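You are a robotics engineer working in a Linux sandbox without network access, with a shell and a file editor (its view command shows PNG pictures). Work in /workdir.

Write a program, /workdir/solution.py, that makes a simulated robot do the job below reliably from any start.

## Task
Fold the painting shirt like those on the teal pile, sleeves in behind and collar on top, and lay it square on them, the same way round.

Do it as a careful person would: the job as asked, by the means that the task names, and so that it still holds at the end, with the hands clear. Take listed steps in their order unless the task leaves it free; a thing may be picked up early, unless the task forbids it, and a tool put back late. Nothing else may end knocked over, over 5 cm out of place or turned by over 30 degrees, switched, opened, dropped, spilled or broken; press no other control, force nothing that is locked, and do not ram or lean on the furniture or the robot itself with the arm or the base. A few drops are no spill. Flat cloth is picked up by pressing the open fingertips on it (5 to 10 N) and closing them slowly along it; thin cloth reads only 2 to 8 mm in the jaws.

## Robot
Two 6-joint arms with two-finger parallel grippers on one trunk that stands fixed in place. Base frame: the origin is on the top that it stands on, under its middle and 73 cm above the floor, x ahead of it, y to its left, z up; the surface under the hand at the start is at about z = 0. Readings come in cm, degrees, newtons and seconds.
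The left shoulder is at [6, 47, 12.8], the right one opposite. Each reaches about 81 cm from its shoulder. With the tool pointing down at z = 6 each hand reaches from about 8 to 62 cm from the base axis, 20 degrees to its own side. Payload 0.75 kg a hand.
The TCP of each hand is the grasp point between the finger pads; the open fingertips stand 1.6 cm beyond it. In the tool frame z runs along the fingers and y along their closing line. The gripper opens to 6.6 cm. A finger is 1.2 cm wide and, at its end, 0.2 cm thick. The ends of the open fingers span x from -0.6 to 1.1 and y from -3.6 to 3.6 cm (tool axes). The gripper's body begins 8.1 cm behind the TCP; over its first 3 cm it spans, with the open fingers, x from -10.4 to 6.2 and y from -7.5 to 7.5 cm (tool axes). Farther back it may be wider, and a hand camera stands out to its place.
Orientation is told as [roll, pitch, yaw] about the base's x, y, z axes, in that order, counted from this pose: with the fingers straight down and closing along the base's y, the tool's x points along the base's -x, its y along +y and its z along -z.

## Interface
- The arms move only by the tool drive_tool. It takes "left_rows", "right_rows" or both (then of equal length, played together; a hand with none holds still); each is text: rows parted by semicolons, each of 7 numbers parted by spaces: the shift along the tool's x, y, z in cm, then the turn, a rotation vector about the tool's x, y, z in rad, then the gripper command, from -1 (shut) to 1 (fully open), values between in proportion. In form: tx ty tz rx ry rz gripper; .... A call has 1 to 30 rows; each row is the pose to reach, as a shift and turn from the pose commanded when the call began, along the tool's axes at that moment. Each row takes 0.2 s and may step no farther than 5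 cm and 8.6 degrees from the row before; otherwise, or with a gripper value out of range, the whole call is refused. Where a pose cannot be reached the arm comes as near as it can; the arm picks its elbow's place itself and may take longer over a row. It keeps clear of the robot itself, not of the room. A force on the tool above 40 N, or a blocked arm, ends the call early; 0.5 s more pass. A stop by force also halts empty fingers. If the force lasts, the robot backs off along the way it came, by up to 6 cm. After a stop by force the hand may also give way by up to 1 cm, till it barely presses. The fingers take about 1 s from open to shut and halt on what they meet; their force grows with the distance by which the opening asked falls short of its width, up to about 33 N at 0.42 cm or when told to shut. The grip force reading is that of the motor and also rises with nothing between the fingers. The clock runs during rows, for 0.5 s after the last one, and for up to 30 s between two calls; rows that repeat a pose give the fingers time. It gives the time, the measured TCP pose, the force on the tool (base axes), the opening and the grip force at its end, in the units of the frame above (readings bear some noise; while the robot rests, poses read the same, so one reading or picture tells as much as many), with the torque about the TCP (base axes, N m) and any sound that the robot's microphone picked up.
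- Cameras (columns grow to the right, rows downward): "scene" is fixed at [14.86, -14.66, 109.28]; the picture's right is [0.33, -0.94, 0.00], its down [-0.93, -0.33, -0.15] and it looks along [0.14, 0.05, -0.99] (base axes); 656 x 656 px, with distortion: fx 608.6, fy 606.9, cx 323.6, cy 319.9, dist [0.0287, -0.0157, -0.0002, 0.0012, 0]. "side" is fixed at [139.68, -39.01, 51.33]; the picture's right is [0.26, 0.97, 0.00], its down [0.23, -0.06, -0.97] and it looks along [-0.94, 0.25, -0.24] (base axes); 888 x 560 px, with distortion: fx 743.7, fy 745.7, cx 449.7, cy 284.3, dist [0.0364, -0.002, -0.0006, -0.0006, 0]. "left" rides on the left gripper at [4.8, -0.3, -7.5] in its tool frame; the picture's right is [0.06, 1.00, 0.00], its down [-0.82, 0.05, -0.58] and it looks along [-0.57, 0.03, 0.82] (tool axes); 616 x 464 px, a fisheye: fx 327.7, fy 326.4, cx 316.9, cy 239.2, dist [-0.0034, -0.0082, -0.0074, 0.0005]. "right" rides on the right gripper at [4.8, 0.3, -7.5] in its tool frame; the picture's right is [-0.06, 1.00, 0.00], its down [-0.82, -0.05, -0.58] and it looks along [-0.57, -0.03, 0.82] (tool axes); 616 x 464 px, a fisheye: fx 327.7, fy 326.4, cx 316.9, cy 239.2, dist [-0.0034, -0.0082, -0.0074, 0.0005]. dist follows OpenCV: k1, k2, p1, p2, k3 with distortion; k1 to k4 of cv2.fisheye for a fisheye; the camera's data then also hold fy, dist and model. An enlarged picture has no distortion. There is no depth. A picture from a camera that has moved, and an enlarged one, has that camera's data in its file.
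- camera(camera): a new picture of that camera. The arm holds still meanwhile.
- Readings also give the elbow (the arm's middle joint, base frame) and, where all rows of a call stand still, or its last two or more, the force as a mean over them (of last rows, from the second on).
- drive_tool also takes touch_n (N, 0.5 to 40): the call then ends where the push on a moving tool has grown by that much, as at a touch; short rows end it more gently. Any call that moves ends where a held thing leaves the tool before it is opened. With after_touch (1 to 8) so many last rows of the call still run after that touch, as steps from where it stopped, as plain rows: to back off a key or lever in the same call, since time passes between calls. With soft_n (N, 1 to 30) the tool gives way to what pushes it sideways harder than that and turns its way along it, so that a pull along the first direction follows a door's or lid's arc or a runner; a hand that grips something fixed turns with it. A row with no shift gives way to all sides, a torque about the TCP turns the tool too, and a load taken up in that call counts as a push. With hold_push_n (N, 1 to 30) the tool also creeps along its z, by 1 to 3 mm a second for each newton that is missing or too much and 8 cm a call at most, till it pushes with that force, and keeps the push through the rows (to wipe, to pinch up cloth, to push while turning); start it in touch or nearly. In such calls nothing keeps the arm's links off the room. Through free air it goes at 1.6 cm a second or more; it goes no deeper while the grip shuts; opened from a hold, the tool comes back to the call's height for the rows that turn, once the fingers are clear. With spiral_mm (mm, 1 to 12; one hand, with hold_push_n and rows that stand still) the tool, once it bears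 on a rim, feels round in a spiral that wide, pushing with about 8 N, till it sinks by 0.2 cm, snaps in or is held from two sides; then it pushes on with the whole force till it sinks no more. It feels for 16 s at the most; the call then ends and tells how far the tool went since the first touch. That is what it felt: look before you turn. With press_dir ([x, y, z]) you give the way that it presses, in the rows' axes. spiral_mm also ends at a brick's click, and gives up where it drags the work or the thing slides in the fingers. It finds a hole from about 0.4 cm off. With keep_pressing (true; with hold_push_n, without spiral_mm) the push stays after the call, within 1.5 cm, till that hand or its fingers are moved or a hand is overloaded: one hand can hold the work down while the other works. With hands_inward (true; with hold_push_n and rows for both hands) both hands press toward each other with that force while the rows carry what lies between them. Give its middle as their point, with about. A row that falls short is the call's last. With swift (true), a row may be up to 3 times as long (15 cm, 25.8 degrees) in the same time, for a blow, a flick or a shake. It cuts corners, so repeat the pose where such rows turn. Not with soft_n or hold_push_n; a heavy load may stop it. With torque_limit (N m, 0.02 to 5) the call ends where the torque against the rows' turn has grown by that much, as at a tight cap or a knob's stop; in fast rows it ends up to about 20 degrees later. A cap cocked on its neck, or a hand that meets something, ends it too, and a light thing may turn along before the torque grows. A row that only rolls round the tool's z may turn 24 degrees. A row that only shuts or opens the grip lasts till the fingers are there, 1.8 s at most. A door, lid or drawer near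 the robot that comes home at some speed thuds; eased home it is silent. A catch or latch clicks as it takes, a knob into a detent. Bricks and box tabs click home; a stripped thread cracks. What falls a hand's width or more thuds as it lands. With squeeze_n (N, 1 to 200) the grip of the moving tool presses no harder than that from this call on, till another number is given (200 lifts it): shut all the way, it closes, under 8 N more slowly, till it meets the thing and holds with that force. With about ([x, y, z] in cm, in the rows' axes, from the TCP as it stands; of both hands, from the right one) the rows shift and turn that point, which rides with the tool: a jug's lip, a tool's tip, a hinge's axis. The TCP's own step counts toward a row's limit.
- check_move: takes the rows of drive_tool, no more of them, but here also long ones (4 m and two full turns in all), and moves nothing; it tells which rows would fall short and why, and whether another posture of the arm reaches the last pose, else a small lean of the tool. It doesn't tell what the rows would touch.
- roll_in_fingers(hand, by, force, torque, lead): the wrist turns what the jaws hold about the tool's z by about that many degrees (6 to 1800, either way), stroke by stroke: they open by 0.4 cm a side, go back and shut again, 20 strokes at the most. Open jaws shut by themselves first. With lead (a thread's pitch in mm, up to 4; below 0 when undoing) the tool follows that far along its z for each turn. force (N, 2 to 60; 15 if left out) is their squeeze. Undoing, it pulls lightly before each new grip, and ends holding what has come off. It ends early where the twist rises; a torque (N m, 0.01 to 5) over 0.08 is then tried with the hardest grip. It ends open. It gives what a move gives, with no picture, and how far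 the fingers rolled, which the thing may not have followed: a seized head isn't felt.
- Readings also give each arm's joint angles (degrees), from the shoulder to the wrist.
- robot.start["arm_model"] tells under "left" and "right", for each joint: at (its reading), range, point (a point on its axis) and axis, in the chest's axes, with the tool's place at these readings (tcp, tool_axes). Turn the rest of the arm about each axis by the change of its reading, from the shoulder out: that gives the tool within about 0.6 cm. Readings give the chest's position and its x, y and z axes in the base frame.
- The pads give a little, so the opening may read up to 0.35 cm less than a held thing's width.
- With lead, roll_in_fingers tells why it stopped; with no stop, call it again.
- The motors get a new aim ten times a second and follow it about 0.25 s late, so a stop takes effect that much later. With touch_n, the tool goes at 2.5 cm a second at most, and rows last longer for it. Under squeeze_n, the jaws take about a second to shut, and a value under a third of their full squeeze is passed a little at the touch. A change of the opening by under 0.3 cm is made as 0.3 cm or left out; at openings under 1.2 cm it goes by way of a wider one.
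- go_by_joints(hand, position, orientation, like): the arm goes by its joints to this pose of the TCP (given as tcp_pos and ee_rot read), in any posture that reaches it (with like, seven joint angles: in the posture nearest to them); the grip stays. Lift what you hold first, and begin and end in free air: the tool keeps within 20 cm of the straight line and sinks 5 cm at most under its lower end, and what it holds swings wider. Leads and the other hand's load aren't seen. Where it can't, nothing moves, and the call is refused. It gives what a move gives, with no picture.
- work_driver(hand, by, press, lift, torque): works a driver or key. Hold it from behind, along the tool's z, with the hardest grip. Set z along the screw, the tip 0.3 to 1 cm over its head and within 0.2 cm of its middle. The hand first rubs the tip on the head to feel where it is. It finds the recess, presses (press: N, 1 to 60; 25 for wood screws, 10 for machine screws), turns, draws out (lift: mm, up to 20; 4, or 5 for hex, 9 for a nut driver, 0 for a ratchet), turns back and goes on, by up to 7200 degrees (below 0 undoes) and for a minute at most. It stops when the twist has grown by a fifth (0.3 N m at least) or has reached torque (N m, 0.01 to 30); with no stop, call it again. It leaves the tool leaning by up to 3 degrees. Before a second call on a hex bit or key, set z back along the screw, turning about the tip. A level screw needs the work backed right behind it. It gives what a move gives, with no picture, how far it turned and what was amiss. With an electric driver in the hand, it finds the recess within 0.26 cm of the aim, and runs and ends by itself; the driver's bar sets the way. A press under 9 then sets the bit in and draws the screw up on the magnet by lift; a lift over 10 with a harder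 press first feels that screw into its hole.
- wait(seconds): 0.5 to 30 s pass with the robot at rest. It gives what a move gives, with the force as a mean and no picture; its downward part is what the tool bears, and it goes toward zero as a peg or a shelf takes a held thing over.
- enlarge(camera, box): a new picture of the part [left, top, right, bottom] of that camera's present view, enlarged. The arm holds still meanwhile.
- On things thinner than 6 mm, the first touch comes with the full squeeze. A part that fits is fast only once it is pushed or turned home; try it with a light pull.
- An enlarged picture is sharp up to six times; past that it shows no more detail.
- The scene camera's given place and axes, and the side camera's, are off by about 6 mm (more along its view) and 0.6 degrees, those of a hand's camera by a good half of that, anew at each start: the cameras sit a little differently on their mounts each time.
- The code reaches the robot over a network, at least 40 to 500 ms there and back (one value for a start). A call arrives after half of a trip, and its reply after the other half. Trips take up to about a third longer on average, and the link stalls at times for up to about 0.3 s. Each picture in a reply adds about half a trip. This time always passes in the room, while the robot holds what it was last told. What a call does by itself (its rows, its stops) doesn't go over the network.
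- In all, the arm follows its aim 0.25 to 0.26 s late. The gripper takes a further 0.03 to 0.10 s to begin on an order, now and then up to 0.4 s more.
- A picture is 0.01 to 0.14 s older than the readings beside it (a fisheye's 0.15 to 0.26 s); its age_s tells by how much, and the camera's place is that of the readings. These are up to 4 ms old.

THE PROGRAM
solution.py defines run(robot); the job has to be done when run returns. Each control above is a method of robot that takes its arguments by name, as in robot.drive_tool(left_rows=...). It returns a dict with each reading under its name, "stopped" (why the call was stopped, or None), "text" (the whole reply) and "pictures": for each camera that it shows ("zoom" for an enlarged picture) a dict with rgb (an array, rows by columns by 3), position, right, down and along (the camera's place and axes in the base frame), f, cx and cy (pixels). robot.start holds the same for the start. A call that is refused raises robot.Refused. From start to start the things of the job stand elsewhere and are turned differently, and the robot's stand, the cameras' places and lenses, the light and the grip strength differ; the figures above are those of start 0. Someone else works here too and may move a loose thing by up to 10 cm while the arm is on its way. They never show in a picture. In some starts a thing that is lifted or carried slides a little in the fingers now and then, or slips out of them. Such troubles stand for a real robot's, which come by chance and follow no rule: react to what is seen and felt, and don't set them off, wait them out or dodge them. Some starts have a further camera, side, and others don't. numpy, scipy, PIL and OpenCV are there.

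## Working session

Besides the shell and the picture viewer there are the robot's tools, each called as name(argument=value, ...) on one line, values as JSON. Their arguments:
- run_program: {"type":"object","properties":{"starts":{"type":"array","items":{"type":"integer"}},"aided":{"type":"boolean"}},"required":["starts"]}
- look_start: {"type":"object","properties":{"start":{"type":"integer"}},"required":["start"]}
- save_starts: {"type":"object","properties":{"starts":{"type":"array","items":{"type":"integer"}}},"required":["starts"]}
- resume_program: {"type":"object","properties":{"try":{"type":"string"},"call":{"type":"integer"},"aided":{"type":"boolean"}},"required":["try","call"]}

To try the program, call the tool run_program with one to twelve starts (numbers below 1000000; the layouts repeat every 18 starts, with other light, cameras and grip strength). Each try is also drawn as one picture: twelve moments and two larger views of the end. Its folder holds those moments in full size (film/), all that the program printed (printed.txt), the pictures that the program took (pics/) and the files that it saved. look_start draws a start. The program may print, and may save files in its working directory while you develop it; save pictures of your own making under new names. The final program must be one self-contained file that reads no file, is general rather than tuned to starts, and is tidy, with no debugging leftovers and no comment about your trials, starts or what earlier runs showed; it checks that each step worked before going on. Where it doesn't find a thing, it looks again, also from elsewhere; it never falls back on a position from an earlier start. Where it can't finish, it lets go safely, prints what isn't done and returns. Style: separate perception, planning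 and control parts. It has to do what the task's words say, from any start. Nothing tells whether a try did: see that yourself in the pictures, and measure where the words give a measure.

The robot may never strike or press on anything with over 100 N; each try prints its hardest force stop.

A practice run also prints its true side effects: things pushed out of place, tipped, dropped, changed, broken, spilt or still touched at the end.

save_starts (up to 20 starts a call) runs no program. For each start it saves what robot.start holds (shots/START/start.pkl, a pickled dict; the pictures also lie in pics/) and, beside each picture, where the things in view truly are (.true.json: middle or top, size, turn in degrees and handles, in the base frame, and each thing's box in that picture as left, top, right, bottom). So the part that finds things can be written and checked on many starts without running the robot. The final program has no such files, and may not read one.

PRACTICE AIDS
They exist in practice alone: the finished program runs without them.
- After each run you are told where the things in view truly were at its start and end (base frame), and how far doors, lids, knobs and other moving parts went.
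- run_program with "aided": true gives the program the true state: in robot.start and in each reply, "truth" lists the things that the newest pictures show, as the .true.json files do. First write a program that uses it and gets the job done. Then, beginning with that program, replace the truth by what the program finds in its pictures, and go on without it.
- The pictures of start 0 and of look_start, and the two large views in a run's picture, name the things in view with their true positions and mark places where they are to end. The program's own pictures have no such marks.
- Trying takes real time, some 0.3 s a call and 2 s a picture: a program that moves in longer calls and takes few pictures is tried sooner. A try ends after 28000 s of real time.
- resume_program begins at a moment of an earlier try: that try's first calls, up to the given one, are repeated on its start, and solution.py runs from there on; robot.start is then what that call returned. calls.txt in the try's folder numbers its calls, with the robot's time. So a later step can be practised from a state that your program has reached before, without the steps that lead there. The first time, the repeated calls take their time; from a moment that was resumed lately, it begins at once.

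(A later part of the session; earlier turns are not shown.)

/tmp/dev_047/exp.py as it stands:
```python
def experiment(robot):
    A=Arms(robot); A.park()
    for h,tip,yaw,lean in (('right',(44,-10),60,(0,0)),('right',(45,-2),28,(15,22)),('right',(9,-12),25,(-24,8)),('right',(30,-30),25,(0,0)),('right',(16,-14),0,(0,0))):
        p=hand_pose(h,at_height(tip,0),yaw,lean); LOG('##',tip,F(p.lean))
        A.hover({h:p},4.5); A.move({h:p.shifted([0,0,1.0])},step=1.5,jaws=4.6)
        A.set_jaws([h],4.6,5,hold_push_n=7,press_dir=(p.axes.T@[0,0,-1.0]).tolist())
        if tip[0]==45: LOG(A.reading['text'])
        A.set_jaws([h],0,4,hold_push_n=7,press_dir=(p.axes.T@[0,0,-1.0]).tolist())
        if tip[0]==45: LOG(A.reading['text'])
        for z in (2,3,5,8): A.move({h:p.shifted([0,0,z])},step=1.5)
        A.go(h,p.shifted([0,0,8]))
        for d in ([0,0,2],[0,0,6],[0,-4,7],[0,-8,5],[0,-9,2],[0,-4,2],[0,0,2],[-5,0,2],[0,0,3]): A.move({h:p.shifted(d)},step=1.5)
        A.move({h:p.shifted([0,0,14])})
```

```bash
cd /workdir && cat dev/s5_job.py; cat dev/dbg.py; cat dev/build.sh; cat dev/exp.py; cat dev/none.py; cat dev/ed.py
```

```text
# ---------------------------------------------------------------------------
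# Control: looking
# ---------------------------------------------------------------------------

class Eyes:
    """Takes top views with the scene camera, and with the hands' cameras where that one doesn't see."""

    SHOWN_TIPS = ({"left": (42.0, 16.0, 14.0), "right": (23.0, -5.0, 14.0)},
                  {"left": (23.0, 8.0, 14.0), "right": (44.0, -6.0, 14.0)})
    SEARCH = ((30.0, -20.0), (32.0, 45.0), (30.0, 15.0), (12.0, -15.0), (12.0, 18.0))

    def __init__(self, robot, arms):
        self.robot, self.arms = robot, arms
        self.error = np.zeros(6)

    def picture(self, camera):
        return self.robot.camera(camera=camera)["pictures"][camera]

    def calibrate(self):
        """Shows the scene camera the fingertips, to learn how it sits."""
        tips, pixels = [], []
        self.arms.set_jaws(HANDS, 0.0)
        for places in self.SHOWN_TIPS:
            for hand, tip in places.items():
                way = outward(hand, tip)
                self.arms.go(hand, hand_pose(hand, tip, bearing(way), 70.0 * way))
            camera = self.picture("scene")
            for pose in map(self.arms.pose, HANDS):
                tip = pose.tip + 0.25 * pose.axes[:, 0]
                pixel = find_fingertip(camera, tip, pose.axes[:, 2])
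                if pixel is not None:
                    tips.append(tip)
                    pixels.append(pixel)
            self.arms.park()
        if tips:
            self.error = mounting_error(camera, np.array(tips), np.array(pixels))
        self.arms.set_jaws(HANDS, FULL_OPENING)

    def from_above(self, z):
        self.arms.park()
        return TopView.of(adjusted(self.picture("scene"), self.error), z)

    def from_hand(self, view, target, z):
        """The view with its gaps around the target filled in by the nearer hand's camera."""
        hand = "left" if target[1] > 8.0 else "right"
        pose = viewing_pose(hand, target)
        if pose is None:
            return view
        self.arms.go(hand, pose)
        self.arms.set_jaws([hand], FULL_OPENING)
        camera = self.picture(hand)
        self.arms.park()
        return view.filled_in(TopView.of(matched(camera, view, z), z))

    def shirt(self, pile, z=0.5):
        """A view that shows the whole shirt, and its mask."""
        view, search = self.from_above(z), iter(self.SEARCH)
        for _ in range(2):
            while view.shirt(pile) is None:
                target = next(search, None)
                if target is None:
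                    raise Setback("the shirt is nowhere to be seen")
                view = self.from_hand(view, target, z)
            gap = view.cut_off(view.shirt(pile))
            if len(gap) < 12:
                break
            view = self.from_hand(view, gap.mean(axis=0), z)
        return view, view.shirt(pile)

    def aim_at(self, poses, mask, z=0.3):
        """Brings the hands close over the poses, and lets their own cameras tell where the cloth's edge is."""
        self.arms.hover(poses, self.arms.LOOK_HEIGHT)
        for hand, pose in poses.items():
            self.arms.register(hand, edge_shift(self.picture(hand), mask, pose.tip[:2], z))

    def stack(self, near=None, z=PILE_TOP):
        """The place of the topmost folded shirt, or None."""
        view = self.from_above(z)
        for target in ([] if near is None else [near.origin]) + [self.SEARCH[1], self.SEARCH[2], None]:
            place = find_stack(view, near)
            if target is None or (place is not None and whole_flower(view, place)):
                return place
            view = self.from_hand(view, target if place is None else place.origin, z)


# ---------------------------------------------------------------------------
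# The job
# ---------------------------------------------------------------------------

def worst(faults):
    name = max(faults, key=faults.get)
    return name, faults[name]


class Job:
    ATTEMPTS = 1
    SPREADING_MOVES = 7

    def __init__(self, robot):
        self.arms = Arms(robot)
        self.eyes = Eyes(robot, self.arms)
        self.pile = None
        self.pile_home = None

    def run(self):
        self.arms.park()
        self.eyes.calibrate()
        self.pile = self.eyes.stack()
        if self.pile is None:
            raise Setback("the pile is nowhere to be seen")
        place = self.spread_out()
        place = self.retried(self.fold_side, place, "left", ())
        place = self.retried(self.fold_side, place, "right", (1,))
        self.retried(self.fold_in_half, place)
        self.retried(self.turn_packet)
        self.dock_pile()
        self.retried(self.lay_on_pile)
        self.return_pile()

    def retried(self, step, *arguments):
        """Does the step, anew if its pinch takes no cloth."""
        for _ in range(3):
            try:
                return step(*arguments)
            except Missed:
                self.let_go()
        raise Setback("the jaws take no cloth")

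    def let_go(self):
        """Sets down whatever is held and lifts the open hands."""
        for step in (self.set_down, self.lift_off):
            try:
                step()
            except Setback as setback:
                print(f"While letting go: {setback}")

    def set_down(self):
        """Lowers cloth that hangs from the hands, drawing it out on the table."""
        held = [hand for hand in HANDS if self.arms.holds(hand) and self.arms.pose(hand).tip[2] > 14.0]
        if len(held) == 1:
            self.lift_off([OTHER[held[0]]])
            self.arms.park([OTHER[held[0]]])
        if held:
            start = 14.0 if len(held) == 2 else -8.0
            self.arms.follow({hand: [hand_pose(hand, point, -90.0 * SIDE[hand]) for point in (
                (38.0, SIDE[hand] * start, min(self.arms.pose(hand).tip[2], 36.0)), (24.0, SIDE[hand] * 15.0, 2.0))]
                for hand in held})

    def lift_off(self, hands=HANDS):
        self.arms.set_jaws(hands, 4.0, 2)
        low = [hand for hand in hands if self.arms.aim[hand].tip[2] < 13.0]
        if low:
            self.arms.move({hand: self.arms.aim[hand].shifted([0, 0, 9.0]) for hand in low}, step=2.5)

    def pinch(self, pinches, mask, z=0.3, least=0.15):
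        self.eyes.aim_at({hand: pinch.pose for hand, pinch in pinches.items()}, mask, z)
        return self.arms.pinch(pinches, least)

    def spread_out(self):
        """Gets the shirt to lie open and face down, with its collar toward the robot; returns its place."""
        for _ in range(self.SPREADING_MOVES):
            view, mask = self.eyes.shirt(self.pile)
            neckline = find_neckline(mask)
            if area(mask) > 900.0:
                spread = fit_shirt(view, mask, np.arange(0.0, 360.0, 60.0))
                faults = open_faults(view, spread)
                if worst(faults)[1] < 1.0 and lengthwise(spread.place):
                    return spread.place
                if neckline.misfit > 0.28 and faults["body"] < 6.0:
                    neckline = Neckline(spread.place, 0.0, neckline.edge)
            try:
                if neckline.misfit < 0.3:
                    self.lay_out(view, mask, neckline)
                else:
                    self.draw_apart(mask, *outer_tips(mask)[0])
            except Setback as setback:
                print(f"Spreading anew: {setback}")
                self.let_go()
        raise Setback("the shirt doesn't lie open")

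    def draw_apart(self, mask, tip, out):
        """Drags the heap to the right by a tip, which brings out the shoulders."""
        hand = "right" if np.linalg.norm(tip - SHOULDER["right"][:2]) < 60.0 else "left"
        grip = self.pinch({hand: edge_pinch(hand, tip, out, 3.0, 5.0)}, mask)[hand]
        end = min(-19.0, tip[1] - 20.0)
        yaw = grip.yaw + np.clip(wrapped(-90.0 - bearing(out)), -60.0, 60.0) if hand == "right" else -80.0
        self.arms.follow({hand: [hand_pose(hand, at_height(grip.tip, 6.0), grip.yaw, grip.lean)]
                          + [hand_pose(hand, point, yaw) for point in
                             ((28.0, tip[1] - 12.0, 7.0), (28.0, end + 2.0, 5.0), (28.0, end, 1.5))]})
        self.arms.release({hand: [0.0, -1.0]}, opening=4.0, rise=10.0)

    def lay_out(self, view, mask, neckline):
        """Lifts the shirt by its shoulders and lays it down again."""
        reaches = {side: clean_shoulder(view, neckline, side) for side in (1, -1)}
        pinches, offsets = shoulder_pinches(neckline, reaches)
        grips = self.pinch(pinches, mask, least=0.205)
        corners = self.pile.points(PILE_HALF * [[-1, -1], [0, -1]])
        middle = np.clip(corners[:, 1].min() - 29.0, -3.0, 0.0)
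        self.arms.follow({hand: [hand_pose(hand, at_height(grips[hand].tip, 8.0), grips[hand].yaw, grips[hand].lean)]
                          + path for hand, path in lay_paths(offsets, middle, LIFT).items()})
        self.arms.check_grips(HANDS)
        self.arms.follow(lay_paths(offsets, middle, SWING + LANDING), step=3.0)
        self.arms.release({hand: [-3.0, 2.4 * SIDE[hand]] for hand in HANDS}, opening=2.6)

    def locate(self, heading, folded):
        spread = fit_shirt(*self.eyes.shirt(self.pile), (heading - 12.0, heading + 12.0), folded)
        for side in folded:
            side_fold_faults(spread, side)
        return spread

    def slide_shirt(self, spread, goal, folded):
        self.arms.slide(slide_paths(spread, goal, folded))

    def fold_side(self, place, own, folded):
        """Folds the own hand's side in, given which sides are folded already; returns the shirt's new place."""
        spread, start, goal = self.locate(place.heading, folded), working_place(own, 9.0), working_place(own, 3.0)
        for _ in range(2):
            if max(np.linalg.norm(spread.place.point(ahead) - start.point(ahead)) for ahead in (0.0, HEM_GRIP)) > 3.0:
                self.slide_shirt(spread, start, folded)
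                spread = self.locate(start.heading, folded)
        grips = self.pinch(side_pinches(spread, own), spread.mask, 0.5)
        paths = side_fold_paths(spread.place, goal, own, grips)
        self.arms.follow({hand: path[:2] for hand, path in paths.items()}, step=2.0)
        if not all(map(self.arms.holds, HANDS)):
            raise Missed("the side has slipped out of the jaws")
        self.arms.arrive({hand: path[2:] for hand, path in paths.items()}, step=2.5)
        self.arms.check_grips(HANDS)
        self.arms.release({own: [0.0, -2.0 * SIDE[own]] @ goal.axes, OTHER[own]: [0.0, -HEM_STROKE * SIDE[own]] @ goal.axes})
        return goal

    def fold_in_half(self, place):
        strip = fit_strip(Spread(place, self.eyes.shirt(self.pile)[1]))
        strip_faults(strip)
        grips = self.pinch(collar_pinches(strip), strip.mask)
        self.arms.arrive(half_fold_paths(strip, grips), step=2.5)
        self.arms.check_grips(HANDS)
        self.arms.release({hand: [3.0, 0.6 * SIDE[hand]] @ strip.place.axes for hand in HANDS})

    def packet(self):
        view, mask = self.eyes.shirt(self.pile, 1.5)
        packet = fit_packet(view, mask)
        if packet is None:
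            raise Setback("the flower isn't on top")
        packet_faults(packet)
        return packet, mask

    def turn_packet(self):
        packet, mask = self.packet()
        grip = self.pinch({"right": tow_pinch(packet)}, mask, 1.5, 0.25)["right"]
        self.arms.arrive({"right": tow_path(packet, grip)}, step=2.5)
        self.arms.check_grips(["right"])
        self.arms.release_edge(["right"], direction(DOCK.heading))

    def push(self, push):
        hand, path = push.path()
        self.arms.hover({hand: path[0]}, 0.0)
        self.arms.follow({hand: path[1:]}, step=1.2)
        self.arms.move({hand: path[-1].shifted([0, 0, 11.0])})

    def slide_pile(self, goals, arrived, find, cloth=()):
        """Pushes the pile till it has arrived; find tells where it is, given where it should be."""
        bounds = np.maximum([41.5, 42.0], self.pile_home.origin + 1.5)
        for _ in range(9):
            if arrived(self.pile):
                return
            pushes = plan_pushes(self.pile, goals, bounds, cloth)
            if pushes is None:
                raise Setback("there is no way to slide the pile")
            push = pushes[0].first_part()
            self.push(push)
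            self.pile = find(push.place()) or push.place()
        raise Setback("the pile doesn't go where it is pushed")

    def dock_pile(self):
        packet, mask = self.packet()
        self.pile = self.pile_home = self.eyes.stack(self.pile)
        self.slide_pile(dock_goals(packet.place), lambda pile: docked(pile, packet.place), self.eyes.stack,
                        outline(mask)[::4])

    def lay_on_pile(self):
        packet, mask = self.packet()
        grips = self.pinch(corner_pinches(packet), mask, 1.5, 0.25)
        self.arms.arrive(climb_paths(packet, grips, self.pile), step=2.0)
        self.arms.check_grips(HANDS)
        self.arms.release_edge(HANDS, direction(self.pile.heading))

    def whole_stack(self, near):
        return fit_box(self.eyes.shirt(None, PILE_TOP)[1], near.heading).place

    def return_pile(self):
        self.pile = self.whole_stack(self.pile)
        self.slide_pile(goals_near(self.pile_home),
                        lambda place: np.all(np.less(place.differs(self.pile_home), (3.0, 15.0))), self.whole_stack)


def run(robot):
    Job(robot).run()
# ---- dev only
import time, json, traceback, pickle
_LIMIT=2700; _T0 = time.time(); _S={'n':0,'im':None,'cams':[],'truth':{}}
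def LOG(*a):
    with open('log.txt','a') as f: print(*a,file=f)
def F(v,n=1): return str(np.round(np.asarray(v,float),n).tolist()).replace(' ','')
def FD(d): return ' '.join('%s %.2f'%kv for kv in d.items())
def PL(p): return 'None' if p is None else F([*p.origin,p.heading])
def after(owner,name,fn,before=None):
    g=globals(); f=g[name] if owner is None else getattr(owner,name)
    def w(*a,**k):
        if before: before(*a,**k)
        r=f(*a,**k); fn(r,*a,**k); return r
    if owner is None: g[name]=w
    else: setattr(owner,name,w)
def _drive(t,self,steps,**o):
    LOG('    drive #%d t%.1f n%d'%(_S['n'],self.reading['time'],len(next(iter(steps.values())))),o.get('hold_push_n',''),*['%s tip%s err%s F%s o%.2f'%(h[0],F(self.pose(h).tip),F(self.pose(h).position-s[-1][0].position),F(self.reading[h+'_contact_force'],0),self.opening(h)) for h,s in steps.items()],self.reading['stopped'] or '',*[l for l in self.reading['text'].splitlines() if 'out of reach' in l])
after(Arms,'drive',_drive)
after(Arms,'go',lambda r,s,h,p: s.reading['stopped'] and LOG('  GO stopped',h,F(p.tip),s.reading['stopped']))
def _ortho(cam,z):
    px=project(cam,lifted(GRID,z)); im=cv2.remap(np.ascontiguousarray(cam['rgb'][...,::-1]),px[...,0].astype('f4'),px[...,1].astype('f4'),cv2.INTER_LINEAR); im[~in_picture(cam,px)]=0; return im
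_of=TopView.of.__func__
def _of2(cls,cam,z):
    im=_ortho(cam,z)
    if cam.get('model')=='fisheye': g=_S['im'].sum(2)==0; _S['im'][g]=im[g]
    else: _S['im']=im; _S['name']='v%03d_%s.png'%(_S['n'],_S.get('step','')); _S['marks']=[]
    _save(); return _of(cls,cam,z)
TopView.of=classmethod(_of2)
def _save():
    im=cv2.resize(_S['im'],None,fx=2,fy=2)
    for P,c in _S['marks']:
        q=((np.atleast_2d(P)-CORNER)/CELL*2+0.5)[:,::-1].round().astype(np.int32)
        cv2.polylines(im,[q],False,c,1) if len(q)>1 else cv2.circle(im,tuple(int(v) for v in q[0]),2,c,-1)
    cv2.imwrite(_S['name'],im[::-1,::-1])
def MARK(P,c=(0,0,255)):
    if _S['im'] is not None: _S['marks'].append((np.asarray(P,float),c)); _save()
def RECT(p,h,c=(0,0,255)): MARK(p.points(h*np.array([[1,1],[1,-1],[-1,-1],[-1,1],[1,1]])),c)
def TP(): return [F([*t['centre'][:2],t['yaw']-90]) for k,t in sorted(_S['truth'].items()) if 'folded' in k]
def TS():
    t=_S['truth'].get('teal painting shirt'); return '' if not t else 'true mid%s corners%s neck%s top%s open%s'%(F(t['centre']),F(t['own_corners']),F(t['neck']),t['top_z'],t['lies_open'])
after(None,'mounting_error',lambda r,c,t,p: LOG('calib',len(t),F(r,2),'raw',F(p-project(c,t)),'res',F(p-project(adjusted(c,r),t))))
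after(None,'matched',lambda r,c,v,z: LOG('  wrist shift',F(r['position']-c['position']),'turn %.1f'%np.degrees(np.arccos(min(1,np.dot(unit(r['along']),unit(c['along'])))))))
after(Eyes,'stack',lambda r,*a,**k: (LOG('stack',PL(r),'true',TP()),r and RECT(r,PILE_HALF)))
after(Eyes,'shirt',lambda r,*a,**k: LOG('look #%d area %.0f'%(_S['n'],area(r[1])),TS()))
after(None,'find_neckline',lambda r,*a,**k: LOG('neck',PL(r.place),'%.2f'%r.misfit))
def _shift(r,cam,mask,around,z):
    LOG('  shift',F(r,2)); st=np.arange(7,-7,-0.07); near=np.stack(np.meshgrid(st,st,indexing='ij'),-1); px=project(cam,lifted(around+near,z))
    im=cv2.remap(np.ascontiguousarray(cam['rgb'][...,::-1]),px[...,0].astype('f4'),px[...,1].astype('f4'),cv2.INTER_LINEAR); im[~in_picture(cam,px)]//=2
    for d,c in ((0*r,(255,0,0)),(r,(0,0,255))):
        m=(sample(mask,around+near-d)>0.5).astype('u1'); im[cv2.dilate(m,np.ones((2,2),'u1'))>m]=c
    cv2.imwrite('w%03d_%s.png'%(_S['n'],_S.get('step','')),im)
after(None,'edge_shift',_shift)
after(None,'clean_shoulder',lambda r,v,n,s: LOG('  clean',s,r))
after(None,'open_faults',lambda r,v,s: LOG('OPEN',FD(r)))
after(None,'fit_shirt',lambda r,v,m,h,f=(): (LOG('FIT',PL(r.place),'cuffs',F([r.cuff(1),r.cuff(-1)])),MARK(r.place.points(WHOLE_SHIRT),(0,200,255))))
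def _edges(s): return ' '.join(F([s.side(d,a) for a in (5,10,16,22,28,34,40)]) for d in (1,-1))
after(None,'side_fold_faults',lambda r,s,d: LOG('SIDE',FD(r),_edges(s)))
after(None,'strip_faults',lambda r,s: (LOG('STRIP',PL(s.place),FD(r),_edges(s)),MARK(s.place.points([(0,0),(42.9,0)]))))
after(None,'packet_faults',lambda r,p: (LOG('PACKET',PL(p.place),F(2*p.half),FD(r)),RECT(p.place,p.half)))
after(None,'plan_pushes',lambda r,*a,**k: LOG('pushes',r and ' | '.join('%s w%d s%d l%.0f t%.0f c%.1f ->%s'%(p.pusher()[0][0]+str(int(p.pusher()[1])),wrapped(p.way-p.slant),p.slant,p.length,p.turn,p.contact,PL(p.place())) for p in r)))
after(Arms,'take_hold',lambda g,s,h,p,**k: LOG('  pinched','%s%s want%s lean%s o%.2f'%(h[0],F(g.tip),F(p.spot),F(p.pose.lean,0),s.opening(h))))
after(None,'fit_box',lambda r,m,g: (LOG('box',PL(r.place),F(2*r.half),'out %.1f'%r.sticking_out,TP()),RECT(r.place,r.half)))
after(Arms,'pinch',lambda *a,**k: None,lambda s,p,*a,**k: [MARK([q.spot,q.spot+q.out*q.opening],(255,0,0)) for q in p.values()])
def _step(n):
    def b(s,*a,**k): _S['step']=n; LOG('==',n,'#%d t%.0f real %.0f'%(_S['n'],s.arms.reading['time'],time.time()-_T0))
    after(Job,n,lambda *a,**k: None,b)
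for _n in STEPS if 'STEPS' in globals() else ('draw_apart','lay_out','fold_side','slide_shirt','let_go','fold_in_half','turn_packet','dock_pile','lay_on_pile','return_pile'):
    if hasattr(Job,_n): _step(_n)
def REL():
    t=_S['truth'].get('teal painting shirt'); p=_S['truth'].get('folded teal shirtTrue')
    if not t or not p: return ''
    P=Place(np.array(p['centre'][:2]),p['yaw']-90); L=lambda q: F(P.local(np.array(q)[...,:2]))
    return 'REL mid%s hem%s cuffs%s neck%s top%s'%(L(t['centre']),L(t['own_corners'][:2]),L(t['own_corners'][2:]),L(t['neck']),t['top_z'])
def _above(s,name):
    s.arms.park(); h='left' if s.pile.origin[1]>8 else 'right'; s.arms.go(h,viewing_pose(h,s.pile.origin)); s.arms.set_jaws([h],6.6); c=s.eyes.picture(h); s.arms.park(); 'side' in s.eyes.robot.start['pictures'] and s.eyes.picture('side')
    _S['im']=_ortho(c,6.0); _S['name']='v%03d_%s.png'%(_S['n'],name); _S['marks']=[]; _save(); LOG(name,REL())
after(Job,'return_pile',lambda r,s: _above(s,'final'),lambda s: _above(s,'laid'))
class Spy:
    def __init__(s,r): s._r=r; s.start=r.start; s.Refused=r.Refused
    def __getattr__(s,k):
        f=getattr(s._r,k)
        def g(**kw):
            if time.time()-_T0>_LIMIT: raise KeyboardInterrupt
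            r=f(**kw); _S['n']+=1
            for t in r.get('truth') or []: _S['truth'][t['name']+(str(t['centre'][2]>2) if 'folded' in t['name'] else '')]=t
            return r
        return g
_run=run
def run(robot):
    robot=Spy(robot)
    try: experiment(robot) if 'experiment' in globals() else _run(robot)
    except BaseException as e:
        LOG(traceback.format_exc()); print('EXC',repr(e)[:200])
    LOG('END #%d real %.0f'%(_S['n'],time.time()-_T0))
#!/bin/bash
# build.sh expfile : solution.py = parts + debug + experiment
cd /workdir; cat dev/s[0-9]_*.py dev/dbg.py $1 > solution.py; python3 -m py_compile solution.py && date
import os
_FP={0: [14.86, -14.66, 109.28], 1: [-0.96, -0.22, 110.61], 2: [11.9, 16.52, 116.32], 3: [-7.65, 8.43, 136.4], 4: [-2.18, 5.75, 107.18], 5: [-3.74, 10.3, 106.59], 6: [16.48, 12.44, 114.14], 7: [8.49, 17.46, 88.36], 8: [-5.85, 14.39, 105.68], 9: [-8.29, -11.41, 103.61], 10: [-0.38, 0.68, 113.34], 11: [6.02, 8.12, 89.16], 12: [-3.02, 6.51, 105.41], 13: [-4.51, 3.42, 109.61], 14: [-7.17, 11.01, 144.82], 15: [6.53, 20.49, 88.11], 16: [-4.22, 19.62, 105.92], 17: [14.99, -0.91, 113.63]}
def START(robot):
    p=np.array(robot.start['pictures']['scene']['position'])
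    k=min(_FP,key=lambda k:np.linalg.norm(p-_FP[k])); return k if np.linalg.norm(p-_FP[k])<0.02 else -1
def experiment(robot):
    s=START(robot); g=globals()
    g['HEM_GRIP'],g['HEM_STROKE'],g['HEM_LINE']=[(40,2,9.3),(40,0,9.3),(37,2,9.9),(40,2,9.9),(40,0,9.9),(37,0,9.3),(37,2,9.3),(40,1,9.6),(37,0,9.9),(39,1,9.6),(37,1,9.6),(38,1,9.6)][s%12]
    LOG('VARIANT',s,HEM_GRIP,HEM_STROKE,HEM_LINE,os.getcwd()); _run(robot)

def sub(f,old,new,end=None):
    s=open(f).read()
    if end: old=s[s.index(old):s.index(end,s.index(old))]
    assert s.count(old)==1,(f,old,s.count(old))
    open(f,'w').write(s.replace(old,new))
def tail(f,start,new):
    s=open(f).read(); open(f,'w').write(s[:s.index(start)]+new)
S1,S2,S3,S4,S5,DBG=['/workdir/dev/%s.py'%n for n in('s1_head','s2_see','s3_control','s4_plan','s5_job','dbg')]
```

```bash
cd /workdir; cat dev/lg.sh; cat dev/b.py; cat dev/row.py; cat dev/lays.py
```

```text
#!/bin/bash
# lg.sh RUN from-pattern starts...
r=$1; p=$2; shift; shift
for s in "$@"; do echo "### $s"; sed -n "/$p/,\$p" /workdir/runs/${r}_start$s/log.txt | grep -v "drive #\|calib\|wrist shift\|^look\|^  File\|^    \|^Traceback\|^$" | sed 's/ real [0-9]*//' | cut -c1-${W:-170}; done
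"""b.py RUN pattern [index] [box]: montage of one top view per start of a batch -> dev/m1.png"""
import sys,glob,cv2,numpy as np,os,re
run,pat=sys.argv[1],sys.argv[2]; idx=int(sys.argv[3]) if len(sys.argv)>3 else -1
x0,x1,y0,y1=[float(v) for v in os.environ.get('B','0,58,-34,42').split(',')]; k=float(os.environ.get('S',0.62)); C=int(os.environ.get('C',4))
only=os.environ.get('ONLY'); ims=[]
for d in sorted(glob.glob('/workdir/runs/%s_start*'%run),key=lambda d:int(re.findall(r'start(\d+)',d)[0])):
    s=re.findall(r'start(\d+)',d)[0]
    if only and s not in only.split(','): continue
    f=sorted(glob.glob(d+'/v*%s*.png'%pat))
    try: fs=f if idx==99 else [f[idx]]
    except IndexError: continue
    for f in fs:
        im=cv2.imread(f); H,W=im.shape[:2]
        im=im[int(H-(x1+8)*8):int(H-(x0+8)*8),int(W-(y1+50)*8):int(W-(y0+50)*8)]; im=cv2.resize(im,None,fx=k,fy=k,interpolation=cv2.INTER_AREA)
        cv2.putText(im,s+' '+os.path.basename(f)[:-4],(3,14),0,0.45,(255,255,255),2); cv2.putText(im,s+' '+os.path.basename(f)[:-4],(3,14),0,0.45,(0,0,0),1); ims.append(im)
while len(ims)%C: ims.append(0*ims[0])
cv2.imwrite('/workdir/dev/m1.png',np.vstack([np.hstack(ims[i:i+C]) for i in range(0,len(ims),C)]))
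"""row.py RUN starts patterns(with :index) -> dev/m1.png ; one row per start, each tile centred on the cloth"""
import sys,glob,cv2,numpy as np,os
run,starts,pats=sys.argv[1],sys.argv[2].split(','),sys.argv[3:]
k=float(os.environ.get('S',0.7)); rows=[]
for s in starts:
    tiles=[]
    for p in pats:
        name,idx,box=(p.split(':')+['',''])[:3]
        x0,x1,y0,y1=[float(v) for v in (box or os.environ.get('B','0,58,-34,42')).split(',')]
        f=sorted(glob.glob('/workdir/runs/%s_start%s/v*%s*.png'%(run,s,name)))
        try: f=f[int(idx or 0)]; im=cv2.imread(f)
        except IndexError: f='none....'; im=np.zeros((592,992,3),'u1')
        H,W=im.shape[:2]
        im=im[int(H-(x1+8)*8):int(H-(x0+8)*8),int(W-(y1+50)*8):int(W-(y0+50)*8)]; im=cv2.resize(im,None,fx=k,fy=k,interpolation=cv2.INTER_AREA)
        for c,t in (((255,255,255),2),((0,0,0),1)): cv2.putText(im,s+' '+os.path.basename(f)[:-4],(3,14),0,0.45,c,t)
        tiles.append(im)
    rows.append(np.hstack(tiles))
n=int(os.environ.get('C',1))
while len(rows)%n: rows.append(0*rows[0])
cv2.imwrite('/workdir/dev/m1.png',np.vstack([np.hstack(rows[i:i+n]) for i in range(0,len(rows),n)]))
import sys,glob,re
for run in sys.argv[1:]:
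  for d in sorted(glob.glob(f'/workdir/runs/{run}_start*'),key=lambda d:int(d.split('start')[1])):
    out=[];cl=[]
    for l in open(d+'/log.txt'):
        if l.startswith('== fold_side'): out.append('OK'); break
        if l.startswith('== draw'): out.append('D')
        if l.startswith('== slide'): out.append('S')
        if l.startswith('== let_go'): out.append('X')
        if l.startswith('  clean'): cl.append(l.split()[2])
        if len(cl)==2: out.append('L(%s,%s)'%tuple(c.replace('.0','') for c in cl)); cl=[]
        if l.startswith('OPEN'): out.append('['+' '.join('%.1f'%float(v) for v in re.findall(r'-?\d+\.\d+',l))+']')
    print(d.split('/')[-1][:3],d.split('start')[1],' '.join(out))
```

```bash
cd /workdir && ls runs/050_start0 runs/050_start0/film; grep -v 'drive #' runs/050_start0/log.txt | cut -c1-260; cat runs/050_start0/printed.txt | head
```

```text
runs/050_start0:
calls.txt
film
film.png
log.txt
pics
printed.txt
solution.py
v015_.png
v016_.png
v028_draw_apart.png
v047_lay_out.png
v065_lay_out.png
v066_fold_side.png
v075_slide_shirt.png
v094_fold_side.png
v103_slide_shirt.png
v122_fold_in_half.png
v140_turn_packet.png
v155_dock_pile.png
v156_dock_pile.png
v163_dock_pile.png
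v169_dock_pile.png
v170_lay_on_pile.png
v192_laid.png
v193_return_pile.png
v199_return_pile.png
v205_return_pile.png
v211_return_pile.png
v221_return_pile.png
v230_final.png
w019_draw_apart.png
w032_lay_out.png
w033_lay_out.png
w051_lay_out.png
w052_lay_out.png
w079_slide_shirt.png
w080_slide_shirt.png
w107_slide_shirt.png
w108_slide_shirt.png
w126_fold_in_half.png
w127_fold_in_half.png
w143_turn_packet.png
w174_lay_on_pile.png
w175_lay_on_pile.png

runs/050_start0/film:
00_0s.png
01_34s.png
02_60s.png
03_98s.png
04_137s.png
05_175s.png
06_208s.png
07_280s.png
08_345s.png
09_389s.png
10_424s.png
11_472s.png
VARIANT 0 40 2 9.3 /workdir/runs/050_start0
calib 4 [-0.08,-0.28,-0.3,-0.34,0.15,-0.22] raw [[-4.8,-1.5],[-6.2,-6.9],[-7.6,-0.6],[-2.3,-8.1]] res [[0.9,2.7],[-1.5,-3.0],[-2.4,3.1],[2.6,-3.8]]
stack [34.0,47.8,14.8] true ['[33.0,46.5,11.0]', '[34.0,47.7,14.0]']
look #16 area 307 true mid[31.2,23.9,3.2] corners[[23.6,21.7,0.1],[30.5,24.1,0.1],[38.2,15.3,0.1],[24.2,30.2,0.1]] neck[39.9,23.5,0.5] top11.1 open0.2
neck [28.9,33.9,-82.4] 0.41
== draw_apart #16 t36 real 36
  shift [0.25,-1.25]
  pinched l[36.7,17.1,0.3] want[36.9,17.0] lean[0.0,0.0] o0.22
look #28 area 622 true mid[29.9,1.9,1.5] corners[[22.3,14.3,0.2],[29.1,5.9,0.2],[29.5,-21.2,0.6],[33.0,24.2,0.2]] neck[41.2,-0.3,0.2] top6.1 open0.44
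neck [42.1,-0.1,176.1] 0.18
== lay_out #28 t60 real 137
  clean 1 15.5
  clean -1 17.0
  shift [-0.25,-1.25]
  shift [0.25,-1.0]
  pinched l[36.1,14.5,0.4] want[36.2,14.5] lean[0.0,0.0] o0.32
  pinched r[33.7,-11.7,-0.1] want[33.5,-11.8] lean[0.0,0.0] o0.44
look #47 area 1426 true mid[27.8,-0.2,0.4] corners[[50.2,14.7,0.2],[49.4,-15.9,0.6],[17.3,-23.7,0.8],[20.2,16.0,2.1]] neck[9.0,-0.2,0.2] top2.7 open0.95
neck [7.6,0.5,-2.4] 0.17
FIT [7.5,0.8,-1.3] cuffs [[14.1,21.2],[10.6,-24.2]]
OPEN body 0.00 sleeves 0.50 wrinkles 1.48 beyond 0.00
== lay_out #47 t97 real 321
  clean 1 17.0
  clean -1 17.0
  shift [-0.75,-1.25]
  shift [-0.0,-0.0]
  pinched l[14.7,15.1,0.6] want[14.7,15.2] lean[-2.0,-6.0] o0.28
  pinched r[13.9,-13.9,-0.1] want[13.8,-14.2] lean[-4.0,10.0] o0.26
look #65 area 1440 true mid[28.4,-0.7,0.4] corners[[51.0,15.3,0.2],[49.4,-14.2,0.2],[19.5,-21.4,0.1],[19.6,18.1,0.1]] neck[9.2,-1.1,0.2] top2.5 open0.94
neck [7.7,-0.7,-0.3] 0.16
FIT [8.0,-0.4,0.6] cuffs [[13.0,21.7],[11.8,-22.1]]
OPEN body 0.01 sleeves 0.42 wrinkles 0.30 beyond 0.00
== fold_side #65 t136 real 501
look #66 area 1440 true mid[28.4,-0.7,0.4] corners[[51.0,15.3,0.2],[49.4,-14.2,0.2],[19.5,-21.4,0.1],[19.6,18.1,0.1]] neck[9.2,-1.1,0.2] top2.5 open0.94
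FIT [8.0,-0.4,0.6] cuffs [[13.0,21.7],[11.8,-22.1]]
== slide_shirt #66 t136 real 503
look #75 area 1450 true mid[26.6,-8.7,0.4] corners[[49.3,7.0,0.2],[47.0,-22.7,0.2],[17.6,-29.0,0.1],[15.9,14.7,0.1]] neck[7.5,-9.5,0.2] top2.5 open0.95
FIT [6.1,-8.5,0.4] cuffs [[11.0,24.1],[11.2,-21.5]]
  shift [-0.25,-1.25]
  shift [0.5,-1.0]
  pinched l[17.1,13.4,0.4] want[17.2,13.5] lean[0.0,0.0] o0.28
  pinched r[47.3,5.5,0.6] want[47.2,5.4] lean[32.0,18.0] o0.18
== fold_side #91 t184 real 699
look #94 area 1125 true mid[27.6,-7.7,0.5] corners[[49.8,1.5,1.8],[48.4,-18.4,0.2],[17.6,-28.2,0.5],[16.9,-9.3,1.4]] neck[8.4,-5.6,0.2] top3.0 open0.75
FIT [6.9,-5.2,1.0] cuffs [[2.8,9.6],[11.1,-23.2]]
SIDE off the line 0.24 askew 0.28 uneven 0.22 [9.7,9.6,9.5,9.7,9.8,10.2,10.3] [17.2,22.8,20.2,15.8,15.9,15.8,15.1]
== slide_shirt #94 t189 real 706
look #103 area 1148 true mid[26.2,5.6,0.5] corners[[48.4,11.8,1.8],[46.6,-6.1,0.2],[14.7,-15.4,0.8],[15.2,4.9,1.4]] neck[6.9,8.9,0.2] top3.0 open0.75
FIT [5.6,9.1,-1.4] cuffs [[2.6,9.9],[10.3,-24.4]]
SIDE off the line 0.24 askew 0.13 uneven 0.17 [10.1,10.0,9.6,9.5,9.6,9.8,9.7] [17.5,24.5,21.3,15.7,15.8,15.9,15.3]
  shift [0.5,-1.0]
  shift [-0.5,-1.75]
  pinched r[15.6,-13.2,-0.1] want[15.5,-13.3] lean[0.0,0.0] o0.28
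  pinched l[46.4,-4.9,0.8] want[46.4,-5.0] lean[28.0,-16.0] o0.44
== fold_in_half #119 t237 real 890
look #122 area 815 true mid[26.9,3.6,0.7] corners[[48.7,7.8,1.8],[47.7,-4.5,2.4],[17.2,8.7,1.9],[16.0,-0.5,1.2]] neck[7.4,3.2,0.2] top2.9 open0.54
STRIP [5.7,4.3,-0.6] width 0.07 bulge 0.26 dent 0.14 length 0.37 [9.1,9.4,9.2,9.5,9.6,9.9,9.7] [9.1,9.3,9.3,9.7,9.6,9.8,10.0]
  shift [-0.5,-1.25]
  shift [-0.0,-1.25]
  pinched l[10.2,10.5,1.2] want[10.1,10.5] lean[-13.0,-27.0] o0.24
  pinched r[9.7,-1.8,0.7] want[9.6,-2.0] lean[-19.0,42.0] o0.48
== turn_packet #137 t276 real 1117
look #140 area 381 true mid[39.7,2.8,1.7] corners[[49.7,8.2,1.1],[48.7,-5.0,1.3],[39.9,0.3,1.0],[37.3,3.8,0.5]] neck[50.5,2.3,0.8] top6.6 open0.27
box [40.8,3.5,-177.8] [20.0,19.7] out 0.8 ['[33.0,46.5,11.0]', '[34.0,47.7,14.0]']
PACKET [40.8,3.5,-177.8] [20.0,19.7] length 1.34 width 0.38 sticking out 0.54 hollow 0.34 off the middle 0.36
  shift [0.25,-0.25]
  pinched r[33.5,3.3,0.1] want[33.5,3.2] lean[5.0,0.0] o0.48
== dock_pile #153 t311 real 1344
look #155 area 387 true mid[14.1,-12.5,1.5] corners[[5.0,-19.5,1.1],[4.1,-5.9,1.3],[13.4,-10.3,0.9],[16.2,-13.4,0.5]] neck[3.6,-13.2,0.8] top6.3 open0.27
box [12.7,-12.8,10.6] [19.8,20.2] out 0.6 ['[33.0,46.5,11.0]', '[34.0,47.7,14.0]']
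PACKET [12.7,-12.8,10.6] [19.8,20.2] length 1.42 width 0.57 sticking out 0.42 hollow 0.29 off the middle 0.47
stack [34.0,47.7,15.0] true ['[33.0,46.5,11.0]', '[34.0,47.7,14.0]']
pushes l28 w-90 s-7 l53 t-3 c1.4 ->[39.1,-5.5,11.6]
stack [39.8,16.4,13.4] true ['[38.8,15.6,12.0]', '[39.9,16.5,12.0]']
pushes l28 w-90 s-9 l21 t-2 c1.6 ->[41.0,-5.0,11.6]
stack [42.9,-3.0,11.6] true ['[42.0,-3.8,11.0]', '[43.0,-3.0,11.0]']
== lay_on_pile #169 t345 real 1386
look #170 area 387 true mid[14.1,-12.5,1.5] corners[[5.0,-19.5,1.1],[4.1,-5.9,1.3],[13.4,-10.3,0.9],[16.2,-13.4,0.5]] neck[3.6,-13.2,0.8] top6.3 open0.27
box [12.7,-12.8,9.6] [19.9,20.1] out 0.5 ['[42.0,-3.8,11.0]', '[43.0,-3.0,11.0]']
PACKET [12.7,-12.8,9.6] [19.9,20.1] length 1.38 width 0.53 sticking out 0.34 hollow 0.32 off the middle 0.54
  shift [-0.25,-0.75]
  shift [1.25,-0.25]
  pinched l[18.7,-4.3,1.2] want[18.7,-4.3] lean[-4.0,-21.0] o0.68
  pinched r[21.4,-18.8,0.1] want[21.2,-18.9] lean[-10.0,19.0] o0.50
laid REL mid[0.3,-0.7] hem[[-10.1,-6.2],[-8.5,8.0]] cuffs[[-1.0,1.9],[1.2,-2.0]] neck[-10.3,0.2] top9.6
== return_pile #192 t388 real 1532
look #193 area 439 true mid[43.5,-3.6,5.5] corners[[34.4,-11.0,5.2],[33.2,3.2,6.0],[41.8,-1.3,4.8],[44.7,-4.7,4.6]] neck[33.0,-4.8,4.8] top9.6 open0.29
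box [42.7,-3.5,13.6] [22.4,20.3] out 0.3 ['[42.0,-3.8,11.0]', '[43.1,-3.0,11.0]']
pushes r44 w90 s0 l27 t0 c-0.0 ->[36.4,22.7,13.6] | l20 w90 s-8 l25 t1 c1.4 ->[34.0,47.7,15.0]
look #199 area 606 true mid[37.6,21.3,5.5] corners[[28.1,14.5,5.2],[27.7,28.7,5.9],[36.1,23.7,4.8],[38.9,20.1,4.6]] neck[27.1,20.7,4.8] top9.6 open0.29
box [37.5,18.2,10.6] [21.7,28.2] out 1.3 ['[38.2,12.6,16.0]', '[37.3,21.0,7.0]']
pushes r44 w90 s0 l9 t-11 c1.5 ->[36.7,27.2,-0.2] | l28 w90 s0 l21 t15 c-1.0 ->[34.0,47.7,15.0]
look #205 area 613 true mid[33.5,31.1,5.5] corners[[24.4,23.7,5.2],[23.1,37.8,5.9],[31.8,33.3,4.8],[34.8,29.9,4.6]] neck[23.0,29.7,4.8] top9.6 open0.29
box [33.5,28.1,12.8] [21.8,28.5] out 1.5 ['[34.6,22.7,20.0]', '[33.2,30.8,11.0]']
pushes l28 w90 s-11 l20 t2 c1.8 ->[32.8,47.7,15.0]
  wrist shift [-0.0,0.2,0.6] turn 0.8
look #215 area 609 true mid[37.4,46.6,5.1] corners[[27.0,41.4,5.9],[28.7,55.3,3.7],[36.3,48.9,3.9],[38.5,45.0,4.6]] neck[26.9,47.5,4.2] top10.7 open0.28
box [36.7,40.9,0.0] [21.8,28.4] out 1.0 ['[36.0,35.6,4.0]', '[37.0,45.4,-2.0]']
pushes l28 w90 s4 l7 t15 c-3.5 ->[35.2,47.7,15.0]
  wrist shift [0.2,0.1,0.2] turn 2.0
look #225 area 622 true mid[36.5,53.5,4.8] corners[[28.3,45.3,5.9],[25.5,59.1,3.5],[34.7,55.4,3.6],[38.1,52.4,4.3]] neck[26.3,51.1,4.1] top10.5 open0.29
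box [36.1,46.7,13.0] [21.5,29.2] out 2.2 ['[37.2,41.1,16.0]', '[36.0,50.9,12.0]']
final REL mid[1.0,2.4] hem[[-8.7,-3.9],[-8.6,10.2]] cuffs[[-0.3,4.7],[2.4,1.0]] neck[-9.4,2.2] top10.5
END #230 real 1727
```

```bash
cd /workdir && B=24,56,-12,22 S=1.0 C=5 python3 dev/b.py 050 turn_packet 0; ls runs/050_start0/pics | tail -20; cat shots/0/pics/000_scene.true.json | head -80
```

```text
223_side.json
223_side.png
224_scene.json
224_scene.png
231_scene.json
231_scene.png
237_scene.json
237_scene.png
243_scene.json
243_scene.png
246_left.json
246_left.png
253_scene.json
253_scene.png
256_left.json
256_left.png
260_left.json
260_left.png
262_side.json
262_side.png
{"time_s": 0.0, "things": [{"name": "teal painting shirt", "centre": [31.2, 23.9, 3.2], "corners": [[41.8, 21.7, 0.2], [22.1, 32.0, 0.4], [20.2, 26.7, 0.4], [38.4, 13.4, 0.8]], "top_z": 11.1, "own_corners": [[23.6, 21.7, 0.1], [30.5, 24.1, 0.1], [38.2, 15.3, 0.1], [24.2, 30.2, 0.1]], "lies_open": 0.2, "neck": [39.9, 23.5, 0.5], "box": [86, 203, 215, 309]}, {"name": "folded teal shirt", "centre": [34.0, 47.7, 3.1], "size": [18.9, 22.9, 2.1], "yaw": 104.0, "tilt": 0, "foot_top_z": [2.1, 4.2], "box": [-17, 133, 79, 257]}, {"name": "folded teal shirt", "centre": [33.0, 46.5, 1.0], "size": [18.9, 22.9, 2.1], "yaw": 101.0, "tilt": 0, "foot_top_z": [-0.2, 2.2], "box": [-10, 150, 89, 263]}]}
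```

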